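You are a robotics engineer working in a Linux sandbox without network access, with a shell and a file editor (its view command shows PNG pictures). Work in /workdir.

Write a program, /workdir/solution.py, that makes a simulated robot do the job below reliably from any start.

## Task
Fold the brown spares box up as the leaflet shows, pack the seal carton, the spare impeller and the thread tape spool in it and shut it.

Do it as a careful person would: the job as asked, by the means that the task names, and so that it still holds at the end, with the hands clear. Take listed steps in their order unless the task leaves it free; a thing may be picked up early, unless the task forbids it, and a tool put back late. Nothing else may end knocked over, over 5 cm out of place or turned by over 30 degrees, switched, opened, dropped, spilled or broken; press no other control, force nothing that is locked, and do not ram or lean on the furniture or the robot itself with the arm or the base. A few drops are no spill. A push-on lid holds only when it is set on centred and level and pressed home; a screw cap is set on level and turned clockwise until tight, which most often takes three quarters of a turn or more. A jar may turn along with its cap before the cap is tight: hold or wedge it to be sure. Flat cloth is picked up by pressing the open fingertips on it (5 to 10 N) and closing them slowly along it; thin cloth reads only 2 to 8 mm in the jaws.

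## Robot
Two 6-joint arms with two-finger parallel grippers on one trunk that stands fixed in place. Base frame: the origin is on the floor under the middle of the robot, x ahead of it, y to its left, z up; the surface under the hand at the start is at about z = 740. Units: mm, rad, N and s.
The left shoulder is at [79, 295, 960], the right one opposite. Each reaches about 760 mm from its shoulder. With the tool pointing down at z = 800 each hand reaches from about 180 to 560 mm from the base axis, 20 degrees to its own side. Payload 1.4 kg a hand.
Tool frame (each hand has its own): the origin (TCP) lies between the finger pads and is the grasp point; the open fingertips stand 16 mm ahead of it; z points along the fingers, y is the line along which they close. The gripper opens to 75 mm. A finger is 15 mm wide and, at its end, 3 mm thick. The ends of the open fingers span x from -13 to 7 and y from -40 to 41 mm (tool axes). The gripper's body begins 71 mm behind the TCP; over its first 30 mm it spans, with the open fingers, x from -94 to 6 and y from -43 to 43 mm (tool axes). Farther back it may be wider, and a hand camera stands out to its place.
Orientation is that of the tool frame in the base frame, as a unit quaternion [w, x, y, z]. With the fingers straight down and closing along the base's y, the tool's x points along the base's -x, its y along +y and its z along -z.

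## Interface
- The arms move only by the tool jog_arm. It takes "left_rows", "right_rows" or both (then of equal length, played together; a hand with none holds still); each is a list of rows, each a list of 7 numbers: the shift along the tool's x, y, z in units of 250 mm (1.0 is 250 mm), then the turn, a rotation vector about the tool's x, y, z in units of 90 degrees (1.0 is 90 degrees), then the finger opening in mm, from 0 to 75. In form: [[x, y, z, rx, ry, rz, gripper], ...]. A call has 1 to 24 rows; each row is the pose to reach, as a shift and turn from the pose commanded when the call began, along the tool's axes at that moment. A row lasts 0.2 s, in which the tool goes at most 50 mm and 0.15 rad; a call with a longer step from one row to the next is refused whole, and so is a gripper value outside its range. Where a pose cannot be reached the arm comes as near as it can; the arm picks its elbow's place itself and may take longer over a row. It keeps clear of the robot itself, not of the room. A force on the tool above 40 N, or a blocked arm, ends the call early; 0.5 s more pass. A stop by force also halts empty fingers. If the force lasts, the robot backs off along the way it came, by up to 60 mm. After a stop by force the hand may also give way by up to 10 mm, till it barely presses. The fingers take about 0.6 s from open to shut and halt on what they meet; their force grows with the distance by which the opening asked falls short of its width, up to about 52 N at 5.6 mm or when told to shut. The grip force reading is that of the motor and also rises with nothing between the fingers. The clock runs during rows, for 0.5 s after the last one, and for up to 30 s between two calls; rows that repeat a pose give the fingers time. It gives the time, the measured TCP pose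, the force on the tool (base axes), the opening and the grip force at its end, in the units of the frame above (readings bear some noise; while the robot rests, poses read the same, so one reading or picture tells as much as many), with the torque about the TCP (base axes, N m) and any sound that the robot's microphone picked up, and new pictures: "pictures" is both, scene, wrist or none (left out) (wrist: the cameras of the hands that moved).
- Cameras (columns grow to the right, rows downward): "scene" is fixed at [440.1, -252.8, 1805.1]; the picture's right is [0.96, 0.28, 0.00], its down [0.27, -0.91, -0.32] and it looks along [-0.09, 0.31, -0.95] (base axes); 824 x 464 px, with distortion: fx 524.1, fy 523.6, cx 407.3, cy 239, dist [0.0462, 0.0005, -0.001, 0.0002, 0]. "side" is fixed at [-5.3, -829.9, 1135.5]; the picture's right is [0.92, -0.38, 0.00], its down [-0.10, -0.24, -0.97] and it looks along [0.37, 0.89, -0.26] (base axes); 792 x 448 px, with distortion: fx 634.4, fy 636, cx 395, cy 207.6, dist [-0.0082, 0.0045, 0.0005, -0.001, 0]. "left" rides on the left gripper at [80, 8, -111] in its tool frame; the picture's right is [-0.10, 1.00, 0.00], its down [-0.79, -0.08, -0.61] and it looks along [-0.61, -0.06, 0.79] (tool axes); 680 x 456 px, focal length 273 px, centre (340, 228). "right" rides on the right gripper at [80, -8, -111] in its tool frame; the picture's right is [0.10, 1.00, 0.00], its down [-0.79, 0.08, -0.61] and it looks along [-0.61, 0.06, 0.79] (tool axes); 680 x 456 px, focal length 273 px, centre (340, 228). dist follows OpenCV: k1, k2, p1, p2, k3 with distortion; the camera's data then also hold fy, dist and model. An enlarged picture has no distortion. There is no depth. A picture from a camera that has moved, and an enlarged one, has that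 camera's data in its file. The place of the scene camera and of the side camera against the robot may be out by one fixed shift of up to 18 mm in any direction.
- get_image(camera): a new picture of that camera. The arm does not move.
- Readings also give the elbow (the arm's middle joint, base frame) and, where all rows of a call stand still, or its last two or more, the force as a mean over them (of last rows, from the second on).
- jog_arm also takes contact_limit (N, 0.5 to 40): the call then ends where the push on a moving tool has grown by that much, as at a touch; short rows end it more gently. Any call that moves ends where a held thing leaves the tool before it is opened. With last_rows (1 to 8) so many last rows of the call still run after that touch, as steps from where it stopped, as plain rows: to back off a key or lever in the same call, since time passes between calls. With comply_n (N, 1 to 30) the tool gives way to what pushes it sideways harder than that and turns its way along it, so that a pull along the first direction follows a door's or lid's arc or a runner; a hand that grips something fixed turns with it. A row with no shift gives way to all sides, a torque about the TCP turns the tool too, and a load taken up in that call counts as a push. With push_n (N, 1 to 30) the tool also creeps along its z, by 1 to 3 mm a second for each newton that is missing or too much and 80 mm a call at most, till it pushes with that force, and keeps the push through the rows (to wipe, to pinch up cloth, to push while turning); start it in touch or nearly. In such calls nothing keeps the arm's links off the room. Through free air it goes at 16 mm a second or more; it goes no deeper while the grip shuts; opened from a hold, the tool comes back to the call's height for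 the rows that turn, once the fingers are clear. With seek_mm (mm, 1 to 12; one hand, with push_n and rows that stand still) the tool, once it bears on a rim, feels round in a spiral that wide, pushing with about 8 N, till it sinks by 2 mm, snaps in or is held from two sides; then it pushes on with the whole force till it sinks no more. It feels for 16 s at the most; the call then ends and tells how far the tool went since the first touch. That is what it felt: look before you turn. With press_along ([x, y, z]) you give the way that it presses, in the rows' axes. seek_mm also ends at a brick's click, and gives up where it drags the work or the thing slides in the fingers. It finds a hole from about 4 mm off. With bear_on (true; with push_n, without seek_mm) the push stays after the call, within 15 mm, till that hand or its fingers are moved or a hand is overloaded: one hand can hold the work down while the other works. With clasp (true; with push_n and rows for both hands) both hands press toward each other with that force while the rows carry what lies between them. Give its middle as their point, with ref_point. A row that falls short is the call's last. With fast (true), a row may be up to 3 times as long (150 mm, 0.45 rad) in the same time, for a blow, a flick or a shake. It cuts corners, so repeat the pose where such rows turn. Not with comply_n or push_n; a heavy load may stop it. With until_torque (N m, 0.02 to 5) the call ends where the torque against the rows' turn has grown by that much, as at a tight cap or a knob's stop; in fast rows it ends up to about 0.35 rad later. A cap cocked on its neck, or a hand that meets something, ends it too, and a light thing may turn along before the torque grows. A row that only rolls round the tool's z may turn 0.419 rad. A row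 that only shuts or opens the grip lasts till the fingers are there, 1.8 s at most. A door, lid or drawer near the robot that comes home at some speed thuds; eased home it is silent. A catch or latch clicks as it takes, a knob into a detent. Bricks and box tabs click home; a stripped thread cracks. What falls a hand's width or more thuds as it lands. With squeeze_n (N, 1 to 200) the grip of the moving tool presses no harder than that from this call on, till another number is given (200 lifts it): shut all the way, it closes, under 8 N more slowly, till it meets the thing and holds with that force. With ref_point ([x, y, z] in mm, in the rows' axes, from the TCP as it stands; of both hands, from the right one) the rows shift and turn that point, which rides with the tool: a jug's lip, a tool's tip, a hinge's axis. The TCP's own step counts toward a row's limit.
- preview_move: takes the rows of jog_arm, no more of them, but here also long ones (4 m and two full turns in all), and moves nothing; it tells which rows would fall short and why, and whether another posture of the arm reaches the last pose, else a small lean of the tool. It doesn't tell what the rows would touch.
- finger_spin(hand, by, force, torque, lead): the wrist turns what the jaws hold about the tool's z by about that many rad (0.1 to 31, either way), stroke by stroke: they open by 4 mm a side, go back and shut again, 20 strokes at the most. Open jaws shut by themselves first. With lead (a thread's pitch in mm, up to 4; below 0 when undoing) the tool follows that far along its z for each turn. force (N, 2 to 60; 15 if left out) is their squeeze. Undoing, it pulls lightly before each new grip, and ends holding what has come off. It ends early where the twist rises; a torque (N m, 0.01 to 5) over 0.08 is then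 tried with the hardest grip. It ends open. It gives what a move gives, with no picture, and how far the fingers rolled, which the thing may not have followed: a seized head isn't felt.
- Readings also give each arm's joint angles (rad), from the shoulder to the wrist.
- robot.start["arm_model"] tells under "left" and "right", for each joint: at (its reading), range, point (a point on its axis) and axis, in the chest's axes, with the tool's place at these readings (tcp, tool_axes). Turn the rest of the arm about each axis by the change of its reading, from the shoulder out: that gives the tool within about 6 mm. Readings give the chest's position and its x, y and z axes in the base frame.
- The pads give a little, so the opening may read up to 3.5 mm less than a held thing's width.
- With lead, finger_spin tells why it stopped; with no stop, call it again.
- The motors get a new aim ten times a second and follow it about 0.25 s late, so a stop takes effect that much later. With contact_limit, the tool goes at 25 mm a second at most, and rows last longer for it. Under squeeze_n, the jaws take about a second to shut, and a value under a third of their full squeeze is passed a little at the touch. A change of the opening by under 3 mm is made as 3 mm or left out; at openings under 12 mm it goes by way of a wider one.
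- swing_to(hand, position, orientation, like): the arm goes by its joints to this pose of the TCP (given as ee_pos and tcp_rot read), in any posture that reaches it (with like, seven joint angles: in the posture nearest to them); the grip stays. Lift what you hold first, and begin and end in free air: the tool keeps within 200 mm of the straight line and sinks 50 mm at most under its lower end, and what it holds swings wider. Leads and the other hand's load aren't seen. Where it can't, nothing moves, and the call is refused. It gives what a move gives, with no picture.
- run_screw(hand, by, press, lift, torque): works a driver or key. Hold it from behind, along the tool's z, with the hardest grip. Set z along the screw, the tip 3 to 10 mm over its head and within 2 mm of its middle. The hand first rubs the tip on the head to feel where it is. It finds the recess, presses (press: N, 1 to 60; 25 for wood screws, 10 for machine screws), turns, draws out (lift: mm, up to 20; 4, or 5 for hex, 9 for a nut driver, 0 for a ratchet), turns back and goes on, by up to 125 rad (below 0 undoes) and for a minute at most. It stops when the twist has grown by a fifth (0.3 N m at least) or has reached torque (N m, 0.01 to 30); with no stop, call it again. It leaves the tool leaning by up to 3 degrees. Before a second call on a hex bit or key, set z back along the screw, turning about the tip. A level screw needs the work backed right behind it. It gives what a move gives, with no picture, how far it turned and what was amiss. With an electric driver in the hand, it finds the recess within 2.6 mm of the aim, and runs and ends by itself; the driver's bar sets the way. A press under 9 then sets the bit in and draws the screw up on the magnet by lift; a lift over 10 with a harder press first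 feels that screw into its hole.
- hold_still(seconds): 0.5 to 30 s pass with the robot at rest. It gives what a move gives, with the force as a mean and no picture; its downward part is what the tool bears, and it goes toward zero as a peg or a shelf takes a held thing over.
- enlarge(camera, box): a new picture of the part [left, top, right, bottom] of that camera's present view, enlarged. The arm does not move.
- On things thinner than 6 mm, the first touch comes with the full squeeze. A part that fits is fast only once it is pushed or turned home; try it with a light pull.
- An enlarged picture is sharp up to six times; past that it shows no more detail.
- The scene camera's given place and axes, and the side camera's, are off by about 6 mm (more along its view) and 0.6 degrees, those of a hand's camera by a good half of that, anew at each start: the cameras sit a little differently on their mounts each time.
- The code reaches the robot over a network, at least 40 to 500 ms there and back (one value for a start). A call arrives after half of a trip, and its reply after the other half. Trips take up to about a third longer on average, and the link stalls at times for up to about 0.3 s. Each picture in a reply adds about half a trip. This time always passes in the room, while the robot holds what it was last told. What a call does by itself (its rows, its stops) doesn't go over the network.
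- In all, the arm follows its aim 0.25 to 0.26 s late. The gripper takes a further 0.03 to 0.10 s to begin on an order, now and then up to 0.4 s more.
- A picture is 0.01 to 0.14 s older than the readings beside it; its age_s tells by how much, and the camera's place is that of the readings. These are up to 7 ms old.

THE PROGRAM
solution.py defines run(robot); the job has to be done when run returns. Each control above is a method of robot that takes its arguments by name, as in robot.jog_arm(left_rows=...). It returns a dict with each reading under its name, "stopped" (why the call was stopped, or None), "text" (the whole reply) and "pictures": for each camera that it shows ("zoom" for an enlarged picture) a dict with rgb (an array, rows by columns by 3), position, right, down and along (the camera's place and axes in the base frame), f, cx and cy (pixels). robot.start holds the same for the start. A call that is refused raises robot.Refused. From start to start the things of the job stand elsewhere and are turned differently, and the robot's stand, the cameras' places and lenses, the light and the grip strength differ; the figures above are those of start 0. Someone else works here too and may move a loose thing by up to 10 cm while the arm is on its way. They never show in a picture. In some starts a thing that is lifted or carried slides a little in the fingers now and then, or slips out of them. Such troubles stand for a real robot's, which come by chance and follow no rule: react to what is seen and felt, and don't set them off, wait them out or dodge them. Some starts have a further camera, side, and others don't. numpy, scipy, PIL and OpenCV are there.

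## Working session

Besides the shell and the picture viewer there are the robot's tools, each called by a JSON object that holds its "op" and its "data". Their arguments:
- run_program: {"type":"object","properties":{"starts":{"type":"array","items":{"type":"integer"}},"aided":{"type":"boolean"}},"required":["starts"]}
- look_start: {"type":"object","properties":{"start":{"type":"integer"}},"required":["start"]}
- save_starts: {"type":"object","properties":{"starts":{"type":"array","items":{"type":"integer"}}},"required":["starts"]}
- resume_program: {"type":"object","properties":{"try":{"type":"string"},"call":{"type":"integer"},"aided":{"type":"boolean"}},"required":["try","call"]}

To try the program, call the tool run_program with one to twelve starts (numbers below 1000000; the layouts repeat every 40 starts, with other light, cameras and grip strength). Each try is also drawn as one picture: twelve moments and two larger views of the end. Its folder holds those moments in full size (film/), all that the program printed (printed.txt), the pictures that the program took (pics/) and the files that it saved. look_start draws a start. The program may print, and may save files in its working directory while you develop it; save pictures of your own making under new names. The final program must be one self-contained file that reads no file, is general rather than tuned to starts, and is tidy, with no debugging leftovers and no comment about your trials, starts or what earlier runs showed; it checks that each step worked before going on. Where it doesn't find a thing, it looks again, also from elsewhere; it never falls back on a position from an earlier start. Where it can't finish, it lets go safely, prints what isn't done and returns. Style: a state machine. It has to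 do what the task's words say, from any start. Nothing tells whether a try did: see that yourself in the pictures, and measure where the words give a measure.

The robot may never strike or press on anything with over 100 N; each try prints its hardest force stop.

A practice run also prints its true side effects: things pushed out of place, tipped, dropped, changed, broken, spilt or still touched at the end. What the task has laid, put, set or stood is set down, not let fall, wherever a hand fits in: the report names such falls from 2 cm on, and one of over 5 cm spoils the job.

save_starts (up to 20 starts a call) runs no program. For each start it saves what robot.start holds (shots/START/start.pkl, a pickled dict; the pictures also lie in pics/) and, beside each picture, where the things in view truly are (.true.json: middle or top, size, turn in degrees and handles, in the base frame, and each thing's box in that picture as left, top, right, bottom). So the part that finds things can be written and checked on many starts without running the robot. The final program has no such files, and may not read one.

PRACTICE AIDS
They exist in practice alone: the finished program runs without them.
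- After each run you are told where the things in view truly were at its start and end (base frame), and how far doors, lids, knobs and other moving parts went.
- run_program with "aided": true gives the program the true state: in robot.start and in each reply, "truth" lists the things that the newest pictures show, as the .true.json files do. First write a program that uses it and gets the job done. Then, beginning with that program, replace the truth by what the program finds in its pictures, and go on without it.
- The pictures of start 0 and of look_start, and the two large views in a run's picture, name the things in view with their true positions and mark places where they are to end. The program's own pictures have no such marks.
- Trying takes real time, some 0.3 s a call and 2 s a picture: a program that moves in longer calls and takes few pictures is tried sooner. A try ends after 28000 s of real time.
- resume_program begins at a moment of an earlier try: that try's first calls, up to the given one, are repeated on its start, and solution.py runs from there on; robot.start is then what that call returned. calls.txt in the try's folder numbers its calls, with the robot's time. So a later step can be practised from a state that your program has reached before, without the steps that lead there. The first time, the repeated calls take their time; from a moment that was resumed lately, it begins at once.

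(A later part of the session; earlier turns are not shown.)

```bash
cd /workdir && cut -c1-260 runs/087_start3/log.txt | tail -75
```

```text
 lid [ 90  12 -40  75] [-0.7 -2.   0.5] {'B': 80.0, 'lid': 27.4, 'LB': 89.3} [364, 95] 1.0 [-25.7  19.7 173.4] F[ 0.7 -0.3  1.6] g74.5/0.1 hold 7.2
 lid [ 90.  12. -40.  56.] [-1.3 -2.7  0.9] {} [364, 95] 1.0 [-26.3  26.4 167.6] F[ 0.5 -0.8  0.4] g56.4/0.4 hold 5.8
 lid [ 90.  12. -31.  46.] [-1.4 -2.5 -0.9] {} [364, 95] 1.0 [-26.4  28.  160. ] F[-0.2  1.2 -1.1] g45.6/0.0 hold 6.5
 lid [ 90.  12. -21.  34.] [-0.8 -7.9  1. ] {'B': 79.1, 'lid': 32.6, 'flap': 96.5} [364, 95] 1.0 [-25.8  26.  156.2] F[-0.3  0.8  1. ] g33.8/0.6 hold 5.8
 lid [ 90.   13.  -19.   32.7] [-0.9 -8.4  0.5] {'lid': 33.8, 'flap': 98.8} [364, 95] 1.0 [-25.9  24.2 154.7] F[-0.  -0.4  1.4] g33.8/0.3 hold 6.7
 lid [90.  40.   9.  32.7] [-0.6 -0.   5. ] {'B': 85.7, 'I': 99.2, 'lid': 43.3, 'flap': 113.5} [365, 95] 1.0 [-25.6  -8.  132.9] F[-1.7  2.   5.3] g31.3/1.0
 lid [89.  74.  40.  32.7] [-0.7 35.9 41.2] {'LW': 83.3, 'flap': 148.6} [365, 95] 1.0 [-25.7   1.7 117.6] F[-1.3  5.3 12.8] g32.1/7.6
 lid [90.  40.   9.  32.7] [ 0.4  4.  -3.5] {'B': 87.0, 'lid': 41.9, 'flap': 129.8} [364, 95] 1.0 [-24.6  -4.  124.4] F[ 1.3 -0.3  1.7] g31.3/2.2
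 lid [ 90.   13.  -19.   32.7] [-7.  -2.7 -4.4] {'B': 74.4, 'lid': 27.9, 'flap': 127.4} [357, 78] 3.0 [-32.   29.9 149.8] F[ 0.9 -0.  -0.1] g31.3/2.1
While shutting the lid: the flap does not go in.
== RECOVER call 1409 t=3127 box (359,100,-357)
== SHUT call 1420 t=3157 box (353,74,-354)
slide right ('L', -1, 30) [360.  60.] -13.97
 seen {} fit 0.92 {'B': 46.3, 'lid': 21.8, 'LB': 88.2, 'flap': 85.9} [365, 54] -15.0
plan left ('shut', -1, 25, 0) ('wall', 0, -1, -15)
  (look171 left 0.77)
 lid [ 88   0 -35  75] [-1.2 -2.   1.7] {'B': 70.9, 'I': 100.5, 'lid': 26.8} [365, 55] -15.0 [ -1.2  41.9 173.6] F[1.3 0.6 0.9] g74.8/0.1 hold 6.4
 lid [ 90  12 -40  75] [-1.2 -1.9  0.3] {'B': 79.1, 'lid': 28.7} [365, 55] -15.0 [ -1.2  19.9 173.2] F[0.8 0.3 0.6] g74.8/0.7 hold 5.8
 lid [ 90.  12. -40.  56.] [-1.8 -3.7  1. ] {} [365, 55] -15.0 [ -1.8  25.4 167.8] F[0.3 0.5 0.9] g55.9/0.4 hold 6.1
 lid [ 90.  12. -31.  46.] [-2.3 -2.8  0.2] {'lid': 29.7} [365, 55] -15.0 [ -2.3  27.7 161. ] F[-2.2  0.6 -1. ] g45.9/0.2 hold 6.2
 lid [ 90.  12. -21.  34.] [-3.1 -8.  -0.9] {'lid': 34.3, 'flap': 97.2} [365, 55] -15.0 [ -3.1  25.9 154.4] F[-1.4 -0.2  1.7] g33.5/0.5 hold 7.6
 lid [ 90.  13. -19.  34.] [-3.3 -8.3 -1.9] {'lid': 35.8, 'flap': 98.8} [365, 55] -15.0 [ -3.3  23.7 152.5] F[-0.8  0.1  1. ] g33.5/0.6 hold 6.6
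 lid [90. 40.  9. 34.] [-2.8  1.9  2.7] {'B': 85.2, 'I': 99.3, 'lid': 43.7, 'LB': 89.4, 'flap': 112.2} [366, 55] -14.0 [ -2.8  -6.7 130.5] F[-2.2  2.2  4.8] g33.8/1.0
 lid [89. 74. 40. 34.] [-0.7 34.1 40.5] {'LW': 81.9, 'flap': 145.1} [367, 53] -15.0 [ -0.7  -0.5 116.4] F[-2.5  5.8 11.7] g34.6/6.4
  # 1469 stopped in row 6 (left hand): the held thing left the tool; the commanded pose is now the measured one
While shutting the lid: row 1 steps farther than a row can; nothing moved.
== RECOVER call 1470 t=3233 box (361,60,-374)
== SHUT call 1485 t=3271 box (347,22,-371)
plan left ('shut', -1, 25, 0) ('wall', -45, -1, -15)
  (look176 left 0.88)
 lid [ 88   0 -35  75] [-1.7 -3.   1. ] {'R': 89.1, 'B': 72.3, 'I': 100.3, 'lid': 26.6, 'flap': 86.0} [348, 18] -13.0 [ -1.7  40.8 173. ] F[-1.   1.4  0.1] g75.1/0.1 hold 7.3
 lid [ 90  12 -40  75] [-0.6 -2.1  1.9] {'B': 79.4, 'lid': 29.3} [348, 18] -13.0 [ -0.6  19.7 174.7] F[1.  1.1 1.2] g75.1/0.0 hold 6.6
 lid [ 90.  12. -40.  56.] [-1.5 -3.   0.4] {} [348, 18] -13.0 [ -1.5  26.1 167.2] F[-0.9  0.   1.4] g56.2/0.8 hold 7.5
 lid [ 90.  12. -31.  46.] [-1.9 -2.9 -0.1] {} [348, 18] -13.0 [ -1.9  27.6 160.7] F[-2.5  0.9 -0.2] g46.2/0.0 hold 5.6
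 lid [ 90.  12. -21.  34.] [-2.4 -9.3 -0.1] {'lid': 34.4, 'flap': 95.0} [348, 18] -13.0 [ -2.4  24.6 155.1] F[-0.7  0.3  0.5] g34.3/0.4 hold 6.5
 lid [ 90.   13.  -19.   32.2] [-2.7 -8.9 -0.5] {'lid': 35.8, 'flap': 98.9} [348, 18] -13.0 [ -2.7  24.  153.6] F[-0.9 -0.1  0.2] g31.3/0.1 hold 6.7
 lid [90.  40.   9.  32.2] [-1.8  3.   5.1] {'B': 84.5, 'I': 99.1, 'lid': 44.2, 'flap': 112.9} [348, 17] -13.0 [ -1.8  -4.7 133. ] F[-1.8  3.8  5.3] g31.6/1.0
 lid [89.  74.  40.  32.2] [-2.3 35.2 43.5] {'LW': 80.9, 'flap': 144.9} [348, 17] -13.0 [ -2.3   1.3 120. ] F[-4.2  6.2 11.9] g32.4/6.8
  # 1525 stopped in row 4 (left hand): the held thing left the tool; the commanded pose is now the measured one
While shutting the lid: row 1 steps farther than a row can; nothing moved.
== RECOVER call 1526 t=3330 box (347,21,-372)
== SHUT call 1541 t=3374 box (335,-8,-372)
slide right ('L', -1, 15) [380.  20.] -371.78
 seen {} fit 0.93 {'B': 45.6, 'lid': 22.3, 'LB': 88.2, 'flap': 86.0} [382, 15] -13.0
plan left ('shut', -1, 25, -25) ('wall', 0, -1, 0)
 lid [ 88   0 -35  75] [-1.1 -2.8  1.1] {'B': 71.3, 'I': 100.3, 'lid': 27.3} [381, 14] -13.0 [-26.1  41.  173. ] F[-1.1  1.2 -0.6] g75.1/0.1 hold 6.8
 lid [ 90  12 -40  75] [-1.5 -1.9  0.2] {'B': 78.9, 'lid': 29.7, 'LB': 89.3} [381, 14] -13.0 [-26.5  19.9 173. ] F[0.  0.9 0.6] g75.1/0.0 hold 7.2
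 lid [ 90.  12. -40.  56.] [-1.2 -3.6  0.9] {} [381, 14] -13.0 [-26.2  25.4 167.7] F[-0.9  0.8  0.9] g55.9/0.1 hold 7.1
 lid [ 90.  12. -31.  46.] [-2.  -2.4 -0.6] {} [381, 14] -13.0 [-27.   28.1 160.2] F[-0.8 -0.2 -1. ] g46.2/0.2 hold 7.1
 lid [ 90.  12. -21.  34.] [-3.3 -7.8 -1. ] {'B': 77.7, 'lid': 35.3, 'flap': 96.5} [381, 14] -13.0 [-28.3  26.1 154.2] F[-0.1  0.7  1.2] g34.3/1.1 hold 6.5
 lid [ 90.   13.  -19.   33.3] [-3.2 -8.7 -1.6] {'lid': 36.7, 'flap': 98.2} [381, 14] -13.0 [-28.2  23.6 152.7] F[-1.3  0.9  0.7] g34.3/0.3 hold 7.1
 lid [90.  40.   9.  33.3] [-1.2  2.5  2.3] {'B': 84.7, 'I': 99.2, 'lid': 43.9, 'flap': 117.0} [383, 13] -12.0 [-26.2  -5.8 130.1] F[-1.8  0.8  2.9] g33.2/1.3
 lid [89.  74.  40.  33.3] [-2.8 33.6 42.1] {'flap': 145.0} [383, 13] -12.0 [-27.8  -0.8 118.2] F[-3.9  6.4 12.7] g34.3/7.0
 lid [90.  40.   9.  33.3] [-1.3  3.1 -2.8] {'B': 85.9, 'lid': 42.9, 'LW': 79.9, 'flap': 126.1} [383, 13] -12.0 [-26.3  -5.2 125.1] F[ 2.3 -0.8  2.2] g33.5/2.1
  # 1593 stopped in row 1 (left hand): the held thing left the tool; the commanded pose is now the measured one
 lid [ 90.   13.  -19.   33.3] [-6.5 -3.6 -6.6] {'B': 78.0, 'lid': 30.5, 'flap': 121.9} [378, 10] -11.0 [-31.5  28.8 147.7] F[2.5 0.3 0.6] g33.2/1.1
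While shutting the lid: the flap does not go in.
== RECOVER call 1596 t=3450 box (381,19,-372)
== SHUT call 1611 t=3492 box (374,11,-368)
slide right ('L', -1, 30) [380.  60.] -17.92
 seen {} fit 0.92 {'B': 47.0, 'lid': 22.9, 'LB': 88.3, 'flap': 86.0} [386, 51] -20.0
plan left ('shut', -1, 12, 0) ('wall', 0, 1, -15)
 lid [ 88   0 -35  75] [-0.6 -3.2  0.1] {'B': 71.0, 'I': 100.4, 'lid': 27.5} [386, 50] -20.0 [ -0.6  39.9 171. ] F[ 1.1  0.6 -0.4] g74.8/0.2 hold 6.2
 lid [ 90  12 -40  75] [-0.5 -2.5  0.1] {'B': 78.7, 'lid': 29.6, 'LB': 89.2} [386, 50] -20.0 [ -0.5  18.4 172. ] F[1.8 0.4 0.1] g74.8/0.0 hold 7.0
 lid [ 90.  12. -40.  56.] [-0.  -4.   1.8] {} [386, 50] -20.0 [ -0.   24.3 167.5] F[-1.7  0.1 -0.2] g56.4/0.1 hold 7.3
 lid [ 90.  12. -31.  46.] [-2.3 -3.5 -2.8] {'lid': 31.0} [386, 50] -20.0 [ -2.3  26.3 156.9] F[ 0.3  0.8 -0.9] g46.4/0.2 hold 7.2
 lid [ 90.  12. -21.  34.] [ -2.7 -10.   -0.6] {'lid': 34.1, 'flap': 93.3} [386, 50] -20.0 [ -2.7  23.4 153.5] F[-0.1 -0.3 -0.2] g33.8/0.3 hold 6.3
 lid [ 90.  13. -19.  34.] [-2.8 -9.6 -0.4] {'flap': 94.4} [386, 50] -20.0 [ -2.8  22.  152.8] F[0.1 0.4 0.3] g33.8/0.3 hold 7.0
 lid [90. 40.  9. 34.] [-2.6  1.9  3.3] {'B': 84.3, 'I': 99.2, 'lid': 44.3, 'flap': 111.3} [385, 50] -20.0 [ -2.6  -6.5 129.9] F[-2.4  2.6  3.7] g34.0/1.2
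 lid [89. 74. 40. 34.] [-4.  32.2 42.6] {'flap': 140.9} [385, 50] -20.0 [ -4.   -1.6 117.5] F[-1.5  3.8 13.4] g34.8/6.3
  # 1660 stopped in row 7 (left hand): the held thing left the tool; the commanded pose is now the measured one
 lid [90. 40.  9. 34.] [-2.9  1.6 -2.7] {'B': 85.8, 'lid': 43.1, 'LW': 78.9, 'flap': 121.6} [385, 49] -20.0 [ -2.9  -6.8 123.9] F[1.8 0.8 2.2] g34.0/1.6
 lid [ 90.  13. -19.  34.] [-2.9 -6.8 -6.6] {'B': 79.8, 'lid': 31.5, 'flap': 115.3} [384, 48] -20.0 [ -2.9  24.8 146.6] F[2.5 0.3 0.2] g34.0/1.0
While shutting the lid: the flap does not go in.
Not done: shutting the lid
```

```bash
cd /workdir && grep -n "SHUT" runs/087_start3/log.txt | head -3; awk '/== WINGS/{f=1} f' runs/087_start3/log.txt | cut -c1-230 | head -75; ls runs/087_start3 runs/087_start3/film
```

```text
224:== SHUT call 1226 t=2833 box (358,121,-342)
242:== SHUT call 1296 t=2946 box (370,137,-344)
258:== SHUT call 1355 t=3050 box (367,94,-348)
== WINGS call 772 t=1791 box (359,97,-322)
slide left ('L', 1, 0) [400. 100.] 27.75
 seen {} fit 0.96 {} [403, 96] 27.0
plan left ('RW', -1, 0, 0, 149) None
pinched RW -2.5 4 1 0.69 0.41 0.45 [56.7, 44.8, 34.8] {'RW': 3.2} [403, 95] 27.0
 seen {'RW': '9+-3.8'} fit 0.99 {} [402, 94] 27.0
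pinched RW -2.0 4 1 0.04 0.48 0.44 [56.4, 52.9, 34.3] {'RW': 6.6} [401, 92] 28.0
 seen {'RW': '8+-2.4'} fit 1.00 {} [400, 92] 28.0
pinched RW -2.5 4 1 0.11 0.44 0.39 [55.9, 49.1, 42.7, 40.8] {'RW': 54.2} [398, 88] 29.0
 seen {'RW': '24+-1.1'} fit 0.99 {'RW': 22.7} [397, 88] 29.0
  # 854 stopped in row 3 (left hand): the held thing left the tool; the commanded pose is now the measured one
 held 14.9 {'RW': 151.2} [401, 91] 29.0 [ 56.6 195.6  22.9] F[-0.7 -0.3  7.1] g1.9/60.0
 seen {'RW': '92+-0.6'} fit 1.00 {'RW': 90.4} [404, 92] 29.0
== WINGS call 864 t=2044 box (400,98,-330)
slide left ('L', 1, 0) [400. 100.] 10.3
 seen {} fit 0.99 {} [402, 92] 9.0
plan left ('flap', -1, 25, 0, 124) None
pinched flap -2.0 4 1 0.01 0.48 0.49 [57.0, 52.9, 38.1, 34.6] {'flap': 11.4} [403, 89] 10.0
 seen {'flap': '14+-2.0'} fit 1.00 {} [404, 87] 9.0
pinched flap -2.5 3 1 -0.26 0.41 0.43 [56.2, 47.5, 42.1, 41.9] {'LB': 86.3, 'flap': 59.0} [405, 84] 10.0
 seen {'flap': '30+-1.2'} fit 1.00 {'flap': 30.5} [406, 82] 10.0
  # 925 stopped in row 2 (left hand): the held thing left the tool; the commanded pose is now the measured one
 held 20.0 {'flap': 123.7} [413, 80] 12.0 tilt 1 742.0 [  0.5 226.6  23.8] F[-1.   1.2  4.7] g2.2/60.0
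 seen {'flap': '75+-1.0'} fit 1.00 {'flap': 72.3} [406, 82] 10.0
== WINGS call 935 t=2230 box (401,88,-349)
slide right ('L', -1, 0) [540.   0.] -319.06
 seen {} fit 0.99 {} [538, -10] 40.0
plan left ('LW', 1, 12, 0, 149) None
pinched LW -2.0 4 1 -0.21 0.36 0.44 [57.0, 53.2, 40.2, 36.7] {'LW': 12.7} [540, -10] 39.0
 seen {'LW': '12+-1.3'} fit 0.95 {} [541, -10] 38.0
pinched LW -1.5 5 1 -0.12 0.42 0.5 [55.6, 48.9, 43.2, 40.8] {'LW': 58.5} [544, -10] 37.0
 seen {'LW': '28+-1.0'} fit 0.96 {'LW': 28.7} [544, -9] 37.0
  # 1002 stopped in row 3 (left hand): the held thing left the tool; the commanded pose is now the measured one
 held 18.5 {'LW': 147.4} [550, -7] 37.0 [-52.9 193.6  15.6] F[0.2 0.3 6.8] g1.9/60.2
 seen {'LW': '89+-0.8'} fit 0.98 {'LW': 88.1} [544, -6] 37.0
== WINGS call 1012 t=2435 box (544,1,-322)
== BACK_WALL call 1012 t=2435 box (544,1,-322)
slide right ('L', 1, 0) [380. 140.] -321.79
 seen {} fit 0.99 {} [385, 133] 36.0
plan left ('RW', 1, 35) ('wall', -45, -1, 18)
  (look134 left 0.78)
 lifted {'B': 52.6, 'T': 81.2, 'lid': 6.3, 'LB': 88.1} [386, 133] 36.0 tilt 1 743.0 [ 82.1 115.1 126.1] F[ 0.5  2.4 -1.5] g1.9/60.1 hold 6.0
 seen {'B': '22+-1.2', 'lid': '0+-1.6'} fit 0.90 {'lid': -0.2} [386, 133] 36.0
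== BACK_WALL call 1046 t=2517 box (382,137,-322)
slide left ('L', 1, 0) [380. 160.] 17.95
 seen {} fit 0.97 {'B': 22.1} [385, 153] 17.0
plan left ('shut', -1, 25, 25) ('wall', -45, -1, 33)
 lid [ 88   0 -35  75] [ 0.9 -1.1  0.3] {'I': 99.9, 'lid': 7.8, 'LB': 89.3} [386, 152] 17.0 [ 25.9  42.8 172.3] F[-0.9  1.7 -0.4] g75.1/0.1 hold 5.9
 lid [ 90  12 -40  75] [ 0.9 -0.7  1. ] {'lid': 10.2} [386, 152] 17.0 [ 25.9  21.1 173.9] F[-0.9  2.2  1.8] g75.1/0.0 hold 6.1
 lid [ 88   0 -35  75] [-1.3 -2.8  0.4] {'lid': 5.8} [386, 152] 17.0 [ 23.7  41.  172.4] F[ 0.4 -0.7 -2.2] g75.1/0.2 hold 6.1
 lid (44, 0, -35, 75) [-0.1 -3.6  3.7] {'lid': 0.7, 'LB': 88.2} [386, 152] 17.0 [ 24.9 145.1 126.2] F[ 0.1 -0.8  1.5] g75.1/0.0 hold 6.7
 seen {'B': '46+-1.4', 'lid': '-2+-1.9'} fit 1.00 {'I': 98.7} [386, 152] 17.0
== BACK_WALL call 1085 t=2585 box (383,156,-342)
== PACK call 1085 t=2585 box (383,156,-342)
plan left ('spare impeller', 75, 0, array([-3., 28.]), np.float64(8.0)) None
While packing the parts: the spare impeller has been moved.
== RECOVER call 1091 t=2606 box (383,156,-342)
== PACK call 1104 t=2638 box (384,156,-342)
plan left ('spare impeller', 90, 0, array([-3., 28.]), np.float64(8.0)) None
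 picked spare impeller [ 294.  -156.1] 15 0 true [288.0, -155.0, 751.0] yaw -50.0 tilt 0 inbox [-187.6 -266.1   11. ] {'RB': 88.1, 'B': 44.2} [386, 152] 17.0 [-183.  -264.7    1.4] F[ 1.  -2.  -0.2] g50.8/16.5
 put spare impeller [-3. 28.  0.] true [376.0, 176.0, 754.0] yaw 42.0 tilt 1 inbox [-0.9 21.6 14. ] {} [386, 152] 17.0 [-4.1 28.2  5.1] F[-0.   0.3  0.2] g50.8/16.0
 packed spare impeller [-4.6 26.   0. ] true [376.0, 176.0, 754.0] yaw 42.0 tilt 0 inbox [-0.9 21.6 14. ] {} [386, 152] 17.0
== PACK call 1136 t=2685 box (384,156,-342)
plan right ('seal carton', 180, 15, array([-57.5,  -4. ]), np.float64(7.9)) None
 picked seal carton [ 261.3 -356.7] 0 15 true [255.0, -355.0, 752.0] yaw -151.0 tilt 0 inbox [-280.7 -445.6   12. ] {} [386, 152] 17.0 [-275.5 -450.1    5.5] F[-0.7  0.5  0. ] g54.5/16.8
  (look145 right 0.90)
  settle [-3.1  1.1  0.2] -> [-0.4  1.8  0.3] 6 calls; trim [ 0.3 -3.7 -7.7  0.   3.5  0. ]
 put seal carton [-52.  -4.   0.] true [339.0, 134.0, 755.0] yaw -74.0 tilt 1 inbox [-49.9  -7.3  15. ] {} [386, 153] 17.0 [-50.5  -3.3   9.1] F[2.2 1.9 0.7] g54.5/16.5
 packed seal carton [-44.6  -3.8   0. ] true [339.0, 134.0, 755.0] yaw -74.0 tilt 0 inbox [-49.9  -7.3  15. ] {} [386, 153] 17.0
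== PACK call 1175 t=2741 box (384,156,-342)
slide left ('L', 1, 0) [360. 120.] -341.84
 seen {} fit 0.94 {'L': 91.3} [361, 117] 17.0
plan right ('thread tape spool', 180, 24, array([46. , -4.5]), np.float64(7.9)) None
 picked thread tape spool [ 480. -157.] 105 24 true [477.0, -163.0, 749.0] yaw -96.0 tilt 0 inbox [  21.4 -307.1    9. ] {} [361, 117] 17.0 [  25.1 -304.9    5.3] F[-0.1 -0.3  0.2] g52.4/16.3
 put thread tape spool [45.  -4.5  0. ] true [404.0, 124.0, 752.0] yaw -3.0 tilt 0 inbox [ 44.3 -11.4  12. ] {} [361, 117] 17.0 [44.7 -5.8  9.7] F[ 0.3 -0.5  4.2] g52.4/16.0
runs/087_start3:
calls.txt
film
film.png
log.txt
look019.pkl
look026.pkl
look060.pkl
look081.pkl
look085.pkl
look134.pkl
look145.pkl
look157.pkl
look164.pkl
look171.pkl
look176.pkl
pics
printed.txt
s0.pkl
s1012.pkl
s1046.pkl
s1085.pkl
s1091.pkl
s1104.pkl
s1136.pkl
s116.pkl
s1175.pkl
s1220.pkl
s1226.pkl
s1281.pkl
s129.pkl
s1296.pkl
s1342.pkl
s1355.pkl
s14.pkl
s1409.pkl
s1420.pkl
s1470.pkl
s1485.pkl
s1526.pkl
s1541.pkl
s1596.pkl
s1611.pkl
s165.pkl
s178.pkl
s256.pkl
s283.pkl
s299.pkl
s312.pkl
s320.pkl
s333.pkl
s366.pkl
s399.pkl
s463.pkl
s495.pkl
s529.pkl
s561.pkl
s574.pkl
s582.pkl
s595.pkl
s623.pkl
s639.pkl
s772.pkl
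s864.pkl
s935.pkl
s98.pkl
solution.py

runs/087_start3/film:
00_0s.png
01_2887s.png
02_3098s.png
03_3213s.png
04_3310s.png
05_3376s.png
06_3427s.png
07_3450s.png
08_3539s.png
09_3550s.png
10_3567s.png
11_3589s.png
```

```bash
cd /workdir && for s in 5 6 7; do echo "--- $s"; awk '/== SHUT/{f=1} f' runs/087_start$s/log.txt | cut -c1-200 | grep -v look; done
```

```text
--- 5
== SHUT call 842 t=1944 box (380,120,18)
slide left ('L', 1, 0) [420. 140.] 368.01
 seen {} fit 0.98 {} [419, 136] 7.0
plan left ('shut', -1, 25, 25) ('wall', -45, -1, 33)
 lid [ 88   0 -35  75] [-1.9 -1.6  0.7] {'I': 100.1, 'lid': 4.5, 'LB': 89.4, 'flap': 71.5} [418, 137] 7.0 [ 23.1  42.3 172.6] F[-1.   1.1 -0.1] g74.9/0.1 hold 6.5
 lid [ 90  12 -40  75] [-1.3 -0.   0.1] {'lid': 11.2} [418, 137] 7.0 [ 23.7  21.7 173. ] F[ 1.6 -0.   0.9] g74.9/0.1 hold 6.6
 lid [ 90.  12. -40.  56.] [-0.8 -0.8 -0. ] {} [418, 137] 7.0 [ 24.2  28.2 166.7] F[-0.9  0.3  1.2] g56.0/0.0 hold 6.8
 lid [ 90.  12. -31.  46.] [-0.4 -4.   3.5] {'lid': 13.2, 'flap': 81.3} [418, 137] 7.0 [ 24.6  26.4 164.3] F[-1.3  0.8  1.9] g46.4/0.8 hold 7.0
 lid [ 90.  12. -21.  34.] [  1.  -11.    4.1] {'lid': 18.7, 'flap': 98.7} [418, 137] 7.0 [ 26.   22.9 159.4] F[-1.4 -0.1  2.1] g32.3/0.1 hold 6.4
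 lid [ 90.   13.  -19.   28.6] [  0.5 -12.    4.4] {'flap': 105.7} [418, 137] 7.0 [ 25.5  22.5 157.9] F[-0.4  0.8  2.2] g28.5/1.2 hold 5.7
 lid [90.  40.   9.  28.6] [  0.9 -11.2  -1. ] {'B': 90.4, 'I': 99.1, 'lid': 46.1, 'flap': 107.7} [418, 138] 6.0 [ 25.9 -17.2 127.2] F[-0.4  0.7  1.5] g28.5/0.7
 lid [89.  74.  40.  28.6] [-2.1 -0.3 -6.9] {'lid': 79.2, 'flap': 103.2} [416, 146] 6.0 [ 22.9 -32.9  70.8] F[-1.4  2.4  1.8] g28.5/1.9
 lid [90. 74. 25. 44.] [-1.9  4.9 -2.5] {'lid': 78.2, 'flap': 95.2} [417, 143] 5.0 [ 23.1 -37.6  73.9] F[ 1.3 -1.7  1.4] g43.8/0.7
 lid [90. 76.  5. 58.] [-1.9  5.  -0.7] {} [418, 141] 4.0 [ 23.1 -46.4  79.5] F[ 1.1 -0.3  0.8] g58.2/1.0
 lid [90. 93.  0. 60.] [-2.5  3.   1. ] {'lid': 92.6, 'flap': 87.4} [418, 141] 4.0 [ 22.5 -52.3  56.8] F[-0.8 -0.9  2.2] g61.1/0.1
 pressed {'lid': 94.4, 'flap': 85.6} [418, 141] 4.0 [ 22.3 -52.9  55.4] F[-0.9 -0.5  9.3] g61.1/0.1
 seen {'B': '100+-1.3', 'lid': '94+-3.0', 'flap': '86+-3.0'} fit 0.91 {'B': 87.8} [418, 141] 4.0
== SHUT call 907 t=2051 box (406,140,6)
The box is folded, packed and shut.
--- 6
== SHUT call 1127 t=2759 box (363,177,27)
slide left ('L', 1, 0) [360. 200.] 27.28
 seen {} fit 1.00 {} [361, 198] 27.0
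plan left ('shut', -1, 25, 25) ('wall', -45, -1, 33)
 lid [ 88   0 -35  75] [-1.1 -1.7 -0.2] {'I': 100.4, 'lid': 4.5, 'LB': 89.4} [361, 198] 27.0 [ 23.9  42.1 171.8] F[-1.5  0.9  0.7] g75.0/0.1 hold 6.3
 lid [ 90  12 -40  75] [-1.   0.1 -0.2] {'lid': 11.0} [361, 198] 27.0 [ 24.   21.8 172.7] F[-0.1  1.8  1. ] g75.0/0.0 hold 7.1
 lid [ 90.  12. -40.  56.] [-1.1 -1.1 -1.4] {} [361, 198] 27.0 [ 23.9  27.9 165.4] F[0.4 0.2 2.7] g56.5/1.1 hold 7.0
 lid [ 90.  12. -31.  46.] [-0.1 -3.9  2.4] {'lid': 13.3, 'flap': 82.8} [361, 198] 27.0 [ 24.9  26.5 163.3] F[-0.8  1.4  0.2] g45.6/0.1 hold 5.8
 lid [ 90.  12. -21.  34.] [ 0.6 -9.7  3.6] {'lid': 17.5, 'flap': 100.4} [361, 198] 27.0 [ 25.6  24.2 158.9] F[-0.9  2.   1.6] g33.8/0.1 hold 6.2
 lid [ 90.   13.  -19.   29.3] [ 1.3 -9.9  4.4] {'flap': 112.1} [361, 198] 27.0 [ 26.3  24.4 158.1] F[-0.5  1.3  2. ] g27.3/2.3 hold 7.1
 lid [90.  40.   9.  29.3] [  1.4 -10.   -0.8] {'B': 90.4, 'I': 99.2, 'lid': 44.8} [361, 198] 26.0 [ 26.4 -16.3 127.4] F[-0.3  1.   2.5] g28.8/1.8
 lid [89.  74.  40.  29.3] [-1.  -0.8 -5.3] {'lid': 80.9, 'flap': 109.6} [358, 201] 27.0 [ 24.  -33.7  72.1] F[-0.3  2.5  1.4] g28.8/2.0
 lid [90. 74. 25. 44.] [-2.2  4.1 -2.4] {'lid': 78.5, 'flap': 94.9} [358, 199] 26.0 [ 22.8 -38.4  74. ] F[-0.7 -0.5  0.6] g44.3/0.2
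 lid [90. 76.  5. 58.] [-3.1  3.4 -1.6] {'lid': 79.5} [360, 197] 26.0 [ 21.9 -48.   78.7] F[ 1.2 -0.1  0.4] g58.6/0.1
 lid [90. 93.  0. 60.] [-3.5  1.8 -0.3] {'lid': 92.9, 'flap': 87.2} [360, 197] 26.0 [ 21.5 -53.5  55.5] F[-0.4 -0.4  2.4] g58.6/0.3
 pressed {'lid': 94.6, 'flap': 85.3} [360, 197] 26.0 [ 21.6 -53.2  55.3] F[ 0.3 -1.5 10.6] g58.6/0.1
 seen {'B': '100+-1.2', 'lid': '94+-3.0', 'flap': '86+-3.0'} fit 0.89 {'B': 87.8} [360, 197] 26.0
== SHUT call 1192 t=2870 box (348,191,26)
The box is folded, packed and shut.
--- 7
== SHUT call 927 t=2089 box (400,99,27)
slide left ('L', 1, 0) [400. 120.] 367.45
 seen {} fit 0.96 {'L': 91.2} [413, 124] 8.0
plan left ('shut', -1, 25, 25) ('wall', -45, -1, 33)
 lid [ 88   0 -35  75] [-1.  -0.8 -1.4] {'LB': 89.5, 'lid': 4.4} [413, 124] 8.0 [ 24.   43.  170.6] F[-0.6  1.6  0.1] g75.1/0.0 hold 5.5
 lid [ 90  12 -40  75] [-1.3 -0.  -0.8] {'lid': 10.8} [413, 124] 8.0 [ 23.7  21.7 172. ] F[0.1 1.2 0.8] g75.1/0.1 hold 5.7
 lid [ 90.  12. -40.  56.] [ 0.2 -1.6 -0.1] {'lid': 12.1} [413, 124] 8.0 [ 25.2  27.4 166.6] F[0.1 0.5 1.6] g56.2/0.8 hold 5.9
 lid [ 90.  12. -31.  46.] [ 0.9 -4.   3. ] {'lid': 13.8, 'flap': 83.7} [413, 124] 8.0 [ 25.9  26.4 163.8] F[-0.5  1.4 -0.3] g46.2/0.4 hold 6.0
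 lid [ 90.  12. -21.  34.] [  1.3 -11.3   5.2] {'lid': 18.7, 'flap': 97.9} [413, 124] 8.0 [ 26.3  22.6 160.4] F[-1.3  1.5  2.9] g32.9/0.1 hold 5.9
 lid [ 90.   13.  -19.   27.3] [  1.1 -12.8   5. ] {'lid': 20.2, 'flap': 110.9} [413, 124] 8.0 [ 26.1  22.4 158.4] F[-0.9 -0.1  3.7] g25.5/0.9 hold 5.7
 lid [90.  40.   9.  27.3] [  1.9 -12.8  -2.1] {'B': 90.4, 'lid': 48.2} [413, 126] 7.0 [ 26.9 -18.1 126.3] F[-0.4  1.1  2.6] g25.9/2.0
 lid [89.  74.  40.  27.3] [-1.9 -2.4 -7. ] {'lid': 82.1, 'flap': 106.4} [409, 133] 8.0 [ 23.1 -34.5  71. ] F[-1.7  2.   0.8] g25.9/2.6
 lid [90. 74. 25. 44.] [-2.3  4.1 -2.7] {'lid': 80.1, 'flap': 94.6} [410, 130] 7.0 [ 22.7 -38.3  73.7] F[ 1.9 -1.6  0. ] g44.4/0.5
 lid [90. 76.  5. 58.] [-2.4  2.4 -2.2] {'lid': 81.4} [411, 127] 6.0 [ 22.6 -49.   78.1] F[ 1.2 -1.2  0.6] g57.7/0.8
 lid [90. 93.  0. 60.] [-2.3  2.4  0.5] {'lid': 94.5, 'flap': 85.4} [411, 127] 6.0 [ 22.7 -53.   56.3] F[-0.4 -1.7  4.2] g60.7/0.0
 pressed {'flap': 84.5} [411, 128] 6.0 [ 22.2 -53.1  56.3] F[-0.3 -2.1  9.5] g60.7/0.1
 seen {'B': '99+-1.3', 'lid': '94+-3.0', 'flap': '86+-3.0'} fit 0.91 {'B': 87.9} [411, 128] 6.0
== SHUT call 992 t=2194 box (386,119,6)
The box is folded, packed and shut.
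```

```bash
cd /workdir && sed -n 218,260p runs/087_start3/log.txt | cut -c1-200; awk '/== BACK_EARS/{f=1} /== WINGS/{f=0} f' runs/087_start3/log.txt | cut -c1-200 | grep -v "^ seen\|look" | head -70
```

```text
 seen {} fit 0.94 {'L': 91.3} [361, 117] 17.0
plan right ('thread tape spool', 180, 24, array([46. , -4.5]), np.float64(7.9)) None
 picked thread tape spool [ 480. -157.] 105 24 true [477.0, -163.0, 749.0] yaw -96.0 tilt 0 inbox [  21.4 -307.1    9. ] {} [361, 117] 17.0 [  25.1 -304.9    5.3] F[-0.1 -0.3  0.2] g52.4/16.3
 put thread tape spool [45.  -4.5  0. ] true [404.0, 124.0, 752.0] yaw -3.0 tilt 0 inbox [ 44.3 -11.4  12. ] {} [361, 117] 17.0 [44.7 -5.8  9.7] F[ 0.3 -0.5  4.2] g52.4/16.0
 packed thread tape spool [42.3 -4.3  0. ] true [404.0, 124.0, 752.0] yaw -3.0 tilt 0 inbox [ 44.3 -11.4  12. ] {} [361, 117] 17.0
== PACK call 1220 t=2818 box (358,121,-342)
== SHUT call 1226 t=2833 box (358,121,-342)
slide left ('L', 1, 0) [380. 160.] -341.57
 seen {} fit 0.97 {} [384, 155] 17.0
plan left ('shut', -1, 25, 25) ('wall', 0, -1, 44)
 lid [ 88   0 -35  75] [-0.5 -1.7  1.2] {'I': 100.0, 'lid': 4.5} [385, 154] 17.0 [ 24.5  42.2 173.1] F[-1.   1.9 -0.2] g75.1/0.1 hold 5.5
 lid [ 90  12 -40  75] [-0.1 -0.9  0.5] {'lid': 10.8} [385, 154] 17.0 [ 24.9  20.9 173.4] F[-0.2  2.1  1.4] g75.1/0.0 hold 6.1
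 lid [ 90.  12. -40.  56.] [ 0.3 -1.2  0.8] {} [385, 154] 17.0 [ 25.3  27.9 167.5] F[-0.3  0.5  1.9] g56.2/1.1 hold 6.5
 lid [ 90.  12. -31.  46.] [ 0.7 -3.7  3. ] {'lid': 12.7, 'flap': 84.3} [385, 154] 17.0 [ 25.7  26.7 163.8] F[-0.9  1.8  0. ] g46.2/0.5 hold 6.4
 lid [ 90.  12. -21.  34.] [  1.8 -10.5   5.4] {'lid': 17.0, 'flap': 100.0} [385, 154] 17.0 [ 26.8  23.4 160.6] F[-0.1  0.8  1.2] g33.8/0.1 hold 7.1
 lid [ 90.  13. -19.  27.] [  1.2 -10.7   4.9] {'flap': 112.4} [385, 154] 17.0 [ 26.2  24.7 158.2] F[-1.6  0.9  1.5] g27.0/2.2 hold 6.7
 lid [90. 40.  9. 27.] [ 0.5 -4.   5.7] {'RB': 90.0, 'B': 90.4, 'T': 80.3, 'I': 98.8, 'lid': 38.8, 'flap': 118.2} [383, 156] 14.0 [ 25.5  -9.2 134. ] F[-0.9  2.   4.7] g27.0/1.9
 lid [89. 74. 40. 27.] [ 0.4 29.2 40.5] {'LW': 87.1, 'flap': 149.1} [383, 156] 14.0 [ 25.4  -2.8 118.7] F[-2.1  6.  11.7] g27.8/7.1
 lid [90. 40.  9. 27.] [ 1.2  1.5 -3.7] {'flap': 137.2} [383, 156] 14.0 [ 26.2  -3.7 124.7] F[1.7 0.1 1. ] g27.0/2.7
  # 1278 stopped in row 1 (left hand): the held thing left the tool; the commanded pose is now the measured one
 lid [ 90.  13. -19.  27.] [-6.1 -3.1 -5.1] {'RB': 88.8, 'B': 77.6, 'lid': 25.9, 'LB': 89.2} [377, 139] 13.0 [ 18.9  32.2 148.2] F[ 0.6 -0.5  0.7] g27.0/2.0
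While shutting the lid: the flap does not go in.
== RECOVER call 1281 t=2912 box (381,158,-342)
  # 1288 left hand out of reach, approached as far as the arm can: row 18 (row 18: the arm would meet the robot's body; short by 6.0 mm and 0.017 rad)
== SHUT call 1296 t=2946 box (370,137,-344)
plan left ('shut', -1, 25, 25) ('wall', 0, -1, 44)
  (look157 left 0.85)
 lid [ 88   0 -35  75] [-1.8 -1.5 -0.3] {'I': 100.2, 'lid': 23.5, 'flap': 81.7} [372, 133] 15.0 [ 23.2  42.3 171.7] F[-0.8  1.4  0.1] g75.1/0.1 hold 6.4
 lid [ 90  12 -40  75] [-0.9 -2.1  1. ] {'lid': 25.1} [372, 133] 15.0 [ 24.1  19.6 173.8] F[ 0.3 -0.3  1.3] g75.1/0.0 hold 6.6
 lid [ 90.  12. -40.  56.] [-0.9 -2.7  0.5] {} [372, 133] 15.0 [ 24.1  26.4 167.2] F[-0.5 -0.5  0.6] g56.2/0.6 hold 6.5
 lid [ 90.  12. -31.  46.] [-1.6 -2.5  0.2] {} [372, 133] 15.0 [ 23.4  27.9 161. ] F[-1.8  0.7 -0.4] g45.6/0.1 hold 5.6
 lid [ 90.  12. -21.  34.] [-0.1 -8.9  1.8] {'lid': 31.1, 'flap': 98.1} [372, 133] 15.0 [ 24.9  25.  157.1] F[-1.   0.8  0.8] g34.0/0.2 hold 6.3
 lid [ 90.   13.  -19.   31.6] [ -0.2 -10.    2.3] {'lid': 32.5, 'flap': 101.8} [372, 133] 15.0 [ 24.8  23.1 156.3] F[-1.3  0.5  1.5] g31.1/0.7 hold 5.7
 lid [90.  40.   9.  31.6] [-1.5 -1.4  4.7] {'B': 87.3, 'I': 99.1, 'lid': 41.8, 'flap': 114.7} [370, 135] 11.0 [ 23.5  -8.8 132.7] F[-0.6  2.4  4.3] g31.1/1.8
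 lid [89.  74.  40.  31.6] [ 4.8 24.5 37.7] {'LW': 85.5, 'flap': 146.0} [377, 128] 10.0 [ 29.8  -9.2 114.4] F[-2.8  6.4 11.9] g32.1/7.1
  # 1336 stopped in row 6 (left hand): the held thing left the tool; the commanded pose is now the measured one
 lid [90.  40.   9.  31.6] [-2.1 -0.3 -6.2] {'B': 89.3, 'lid': 32.4, 'LW': 84.6, 'flap': 143.9} [373, 117] 10.0 [ 22.9  -7.8 121.8] F[ 1.3 -1.3  0.9] g31.3/1.8
 lid [ 90.   13.  -19.   31.6] [-7.5 -3.  -5.9] {'B': 62.1, 'lid': 22.7, 'flap': 141.7} [370, 86] 10.0 tilt 4 746.0 [ 17.5  30.2 148.1] F[ 1.5 -0.9 -0.6] g31.3/1.2
While shutting the lid: the flap does not go in.
== RECOVER call 1342 t=3014 box (369,137,-343)
== SHUT call 1355 t=3050 box (367,94,-348)
slide right ('L', -1, 30) [360. 100.] 2.42
 seen {} fit 0.94 {'B': 46.2, 'lid': 20.7, 'LB': 88.2, 'flap': 84.2} [364, 95] 1.0
== BACK_EARS call 283 t=690 box (401,284,116)
slide left ('L', 1, 0) [380. 240.] 406.5
plan left ('RB', 1, 0) ('hold', -150, 210, 36)
  # 299 stopped in row 3 (right hand): the arm was blocked (hand on something outside); the commanded pose is now the measured one
While turning the back ears in: a move was stopped: stopped in row 3 (right hand): the arm was blocked (hand on something outside); the commanded pose is now the measured one.
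== RECOVER call 299 t=723 box (385,241,47)
== BACK_EARS call 312 t=751 box (386,240,47)
plan left ('RB', 1, 0) ('hold', -150, 150, 36)
  # 320 stopped in row 3 (right hand): the arm was blocked (hand on something outside); the commanded pose is now the measured one
While turning the back ears in: a move was stopped: stopped in row 3 (right hand): the arm was blocked (hand on something outside); the commanded pose is now the measured one.
== RECOVER call 320 t=773 box (386,240,47)
== BACK_EARS call 333 t=802 box (385,240,47)
slide left ('L', 1, 0) [400. 260.] 396.89
plan left ('LB', -1, 0) ('hold', -150, 210, 36)
 turned {'F': -1.3, 'T': 1.2, 'L': 86.5, 'LB': 147.7} [406, 254] 36.0 [-67.4  30.1  36.9] F[-0.1 -1.4 -0.3] g1.9/60.1 hold 13.0
== BACK_EARS call 366 t=884 box (401,259,37)
slide left ('L', 1, 0) [340. 220.] 366.99
plan left ('RB', 1, 12) ('hold', -150, 150, -15)
 turned {'RB': 147.6, 'F': -1.1} [344, 217] 6.0 [61.8 23.7 37.8] F[-0.7  0.4 -0.9] g1.9/60.2 hold 11.4
== BACK_EARS call 399 t=963 box (341,220,7)
== FRONT_EARS call 399 t=963 box (341,220,7)
plan left ('I', 1, 25, 0) None
pinched I -2.5 3 1 -0.23 0.42 0.32 [63.2, 59.7, 44.3] {} [344, 217] 6.0
pinched I -2.0 5 1 0.25 -0.11 0.29 [55.9, 55.6, 52.7, 44.0] {'T': -0.2, 'I': 9.5} [344, 221] 6.0
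pinched I -2.0 4 1 -0.15 0.39 0.41 [62.4, 55.4, 48.6, 48.3] {'T': 10.5, 'I': 46.4, 'LB': 87.3} [343, 224] 6.0
== FRONT_EARS call 463 t=1152 box (339,229,7)
slide left ('L', 1, 0) [320. 180.] 27.08
plan right ('LF', 1, 0) ('hold', 150, 180, -15)
 turned {'LF': 147.7} [326, 175] 25.0 tilt 1 742.0 [-68.4 -29.8  38.5] F[ 2.4  1.9 -0.2] g1.9/59.7 hold 9.5
== FRONT_EARS call 495 t=1229 box (320,179,27)
slide left ('L', 1, 0) [300. 140.] 356.81
plan right ('RF', -1, 0) ('hold', 150, 180, 0)
 turned {'RF': 147.6} [303, 138] -4.0 tilt 1 742.0 [ 62.8 -23.7  39.5] F[-1.2 -2.5  0.2] g2.2/59.6 hold 9.4
== FRONT_EARS call 529 t=1307 box (300,139,-2)
== FRONT_WALL call 529 t=1307 box (300,139,-2)
slide left ('R', -1, 0) [340. 340.] 207.68
slide left ('L', 1, 0) [360. 340.] 197.82
plan left ('F', -1, 0, 0) ('hold', 150, 30, 36)
  # 561 stopped in row 3 (right hand): the arm was blocked (hand on something outside); the commanded pose is now the measured one
While rolling the front wall over the ears: a move was stopped: stopped in row 3 (right hand): the arm was blocked (hand on something outside); the commanded pose is now the measured one.
== RECOVER call 561 t=1383 box (362,339,-162)
== FRONT_WALL call 574 t=1410 box (363,338,-162)
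plan left ('F', -1, 10, 0) ('hold', 150, 60, 36)
  # 582 stopped in row 3 (right hand): the arm was blocked (hand on something outside); the commanded pose is now the measured one
While rolling the front wall over the ears: a move was stopped: stopped in row 3 (right hand): the arm was blocked (hand on something outside); the commanded pose is now the measured one.
== RECOVER call 582 t=1433 box (362,338,-162)
== FRONT_WALL call 595 t=1460 box (362,338,-162)
slide left ('L', 1, 0) [380. 340.] -161.99
plan left ('F', -1, 10, 0) ('hold', 150, 30, 36)
  # 622 stopped in row 3 (left hand): the held thing left the tool; the commanded pose is now the measured one
  # 623 stopped in row 4 (right hand): the arm was blocked (hand on something outside); the commanded pose is now the measured one
While rolling the front wall over the ears: a move was stopped: stopped in row 4 (right hand): the arm was blocked (hand on something outside); the commanded pose is now the measured one.
== RECOVER call 623 t=1523 box (378,341,-162)
== FRONT_WALL call 639 t=1558 box (378,327,-162)
aside right seal carton [ 259. -352.]
 picked seal carton [512.3  21.1] 0 -25 true [511.0, 14.0, 752.0] yaw 57.0 tilt 0 inbox [-31.6 338.7  12. ] {'T': 3.3, 'I': 24.8} [385, 324] -163.0 [-33.1 332.    3.6] F[-1.   0.4 -0.7] g54.5/17.4
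slide left ('L', 1, 0) [380. 120.] 47.67
slide left ('L', 1, 0) [360. 100.] 37.8
plan right ('F', 1, 10, 0) ('hold', 150, 210, 0)
  settle [0.7 0.1 1.7] -> [2.5 1.7 2. ] 6 calls; trim [ 0.  -8.   1.  -3.6  0.   0. ]
  # 704 stopped in row 5 (right hand): the held thing left the tool; the commanded pose is now the measured one
  # 705 stopped in row 1 (right hand): the held thing left the tool; the commanded pose is now the measured one
  # 708 stopped in row 5 (right hand): the held thing left the tool; the commanded pose is now the measured one
 rise {'RF': 89.2, 'F': 85.8, 'T': 0.9, 'I': 14.7, 'LF': 88.9} [363, 96] 37.0 tilt 1 742.0 [ -0.2 -62.4  90.4] F[-0.2 -2.4  0.7] g1.9/60.3 hold 10.7
 risen 0 {} [363, 96] 37.0 tilt 1 742.0 [ -0.3 -62.3  89.9] F[ 0.7 -2.6 -0.3] g1.9/60.2 hold 11.7
 deep [-1.1 -0.3 -2.1] {'RF': 88.1, 'T': 2.6, 'I': 9.9} [363, 96] 37.0 [  -1.1 -106.2   40.2] F[-2.   0.3  0.3] g2.4/59.7 hold 8.9
 top {'F': 11.0, 'T': 98.8, 'I': 13.1} [362, 95] 36.0 [  -1.8 -118.9   17.3] F[-2.1 -0.4  3.8] g2.4/59.9 hold 9.3
 again {'F': 60.1, 'B': 1.9, 'T': 52.8, 'I': 6.7} [362, 95] 36.0 tilt 2 744.0 [ -2.1 -89.3  57.3] F[-2.3 -2.1  0.2] g2.2/60.3 hold 10.1
 up 1.18 [-2.2  1.5 -2.9] {'RF': 89.2, 'F': 86.1, 'B': 3.2} [363, 95] 36.0 tilt 3 745.0 [ -2.2 -37.8  70.2] F[ 0.9 -4.3 -1.1] g75.1/0.1 hold 9.1
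 roll [-3.   2.3 -3.1] {'R': 90.1, 'F': 89.9, 'B': -0.0, 'T': 97.6, 'I': 52.8, 'L': 90.2, 'LF': 90.3} [363, 95] 36.0 [ -3.  -48.7   6.9] F[0.7 1.2 2.9] g35.6/1.3 hold 9.4
```

```bash
cd /workdir && cat mont.py && grep -n "^12[4-9][0-9]" runs/087_start3/calls.txt | cut -c1-150 | sed -n 15,45p; ls runs/087_start3/pics | tail -50 | tr '\n' ' '
```

```text
import sys,glob,cv2,numpy as np
d=sorted(glob.glob('runs/*'))[-1] if sys.argv[1]=='-' else glob.glob('runs/'+sys.argv[1]+'*')[0]
cols=int(sys.argv[2]); W=1560//cols; ims=[]
for pat in sys.argv[3:]:
    for f in sorted(glob.glob(d+'/'+pat+'.png')):
        i=cv2.imread(f); i=cv2.resize(i,(W,int(W*.57)),interpolation=cv2.INTER_AREA)
        i=np.clip(i*(110/max(60,i.mean()))**.7,0,255).astype('u1')
        cv2.putText(i,f.split('/')[-1][:-4],(3,14),0,.5,(0,255,255)); ims.append(i)
while len(ims)%cols: ims.append(0*ims[0])
cv2.imwrite('m.png',np.vstack([np.hstack(ims[i:i+cols]) for i in range(0,len(ims),cols)]))
1254:1254 2886.1 s jog_arm
1255:1255 2886.1 s get_image
1256:1256 2886.2 s get_image
1257:1257 2887.3 s jog_arm
1258:1258 2887.4 s get_image
1259:1259 2887.5 s get_image
1260:1260 2889.3 s jog_arm
1261:1261 2889.4 s get_image
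1262:1262 2889.5 s get_image
1263:1263 2890.8 s jog_arm
1264:1264 2891.2 s get_image
1265:1265 2891.3 s get_image
1266:1266 2893.9 s jog_arm
1267:1267 2899.4 s jog_arm
1268:1268 2903.0 s jog_arm
1269:1269 2904.8 s jog_arm
1270:1270 2904.9 s get_image
1271:1271 2905.0 s get_image
1272:1272 2907.1 s jog_arm
1273:1273 2907.2 s get_image
1274:1274 2907.3 s get_image
1275:1275 2909.4 s jog_arm
1276:1276 2909.4 s get_image
1277:1277 2909.6 s get_image
1278:1278 2910.3 s jog_arm
1279:1279 2911.8 s jog_arm
1280:1280 2911.9 s get_image
1281:1281 2912.1 s get_image
1282:1282 2913.9 s jog_arm
1283:1283 2916.1 s jog_arm
1284:1284 2916.9 s swing_to
923_scene.json 923_scene.png 924_side.json 924_side.png 926_left.json 926_left.png 938_scene.json 938_scene.png 939_side.json 939_side.png 942_left.json 942_left.png 943_scene.json 943_scene.png 944_side.json 944_side.png 946_left.json 946_left.png 956_scene.json 956_scene.png 957_side.json 957_side.png 960_left.json 960_left.png 961_scene.json 961_scene.png 962_side.json 962_side.png 963_scene.json 963_scene.png 969_right.json 969_right.png 973_right.json 973_right.png 974_scene.json 974_scene.png 975_side.json 975_side.png 976_scene.json 976_scene.png 981_left.json 981_left.png 994_scene.json 994_scene.png 995_side.json 995_side.png 998_left.json 998_left.png 999_scene.json 999_scene.png 
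```

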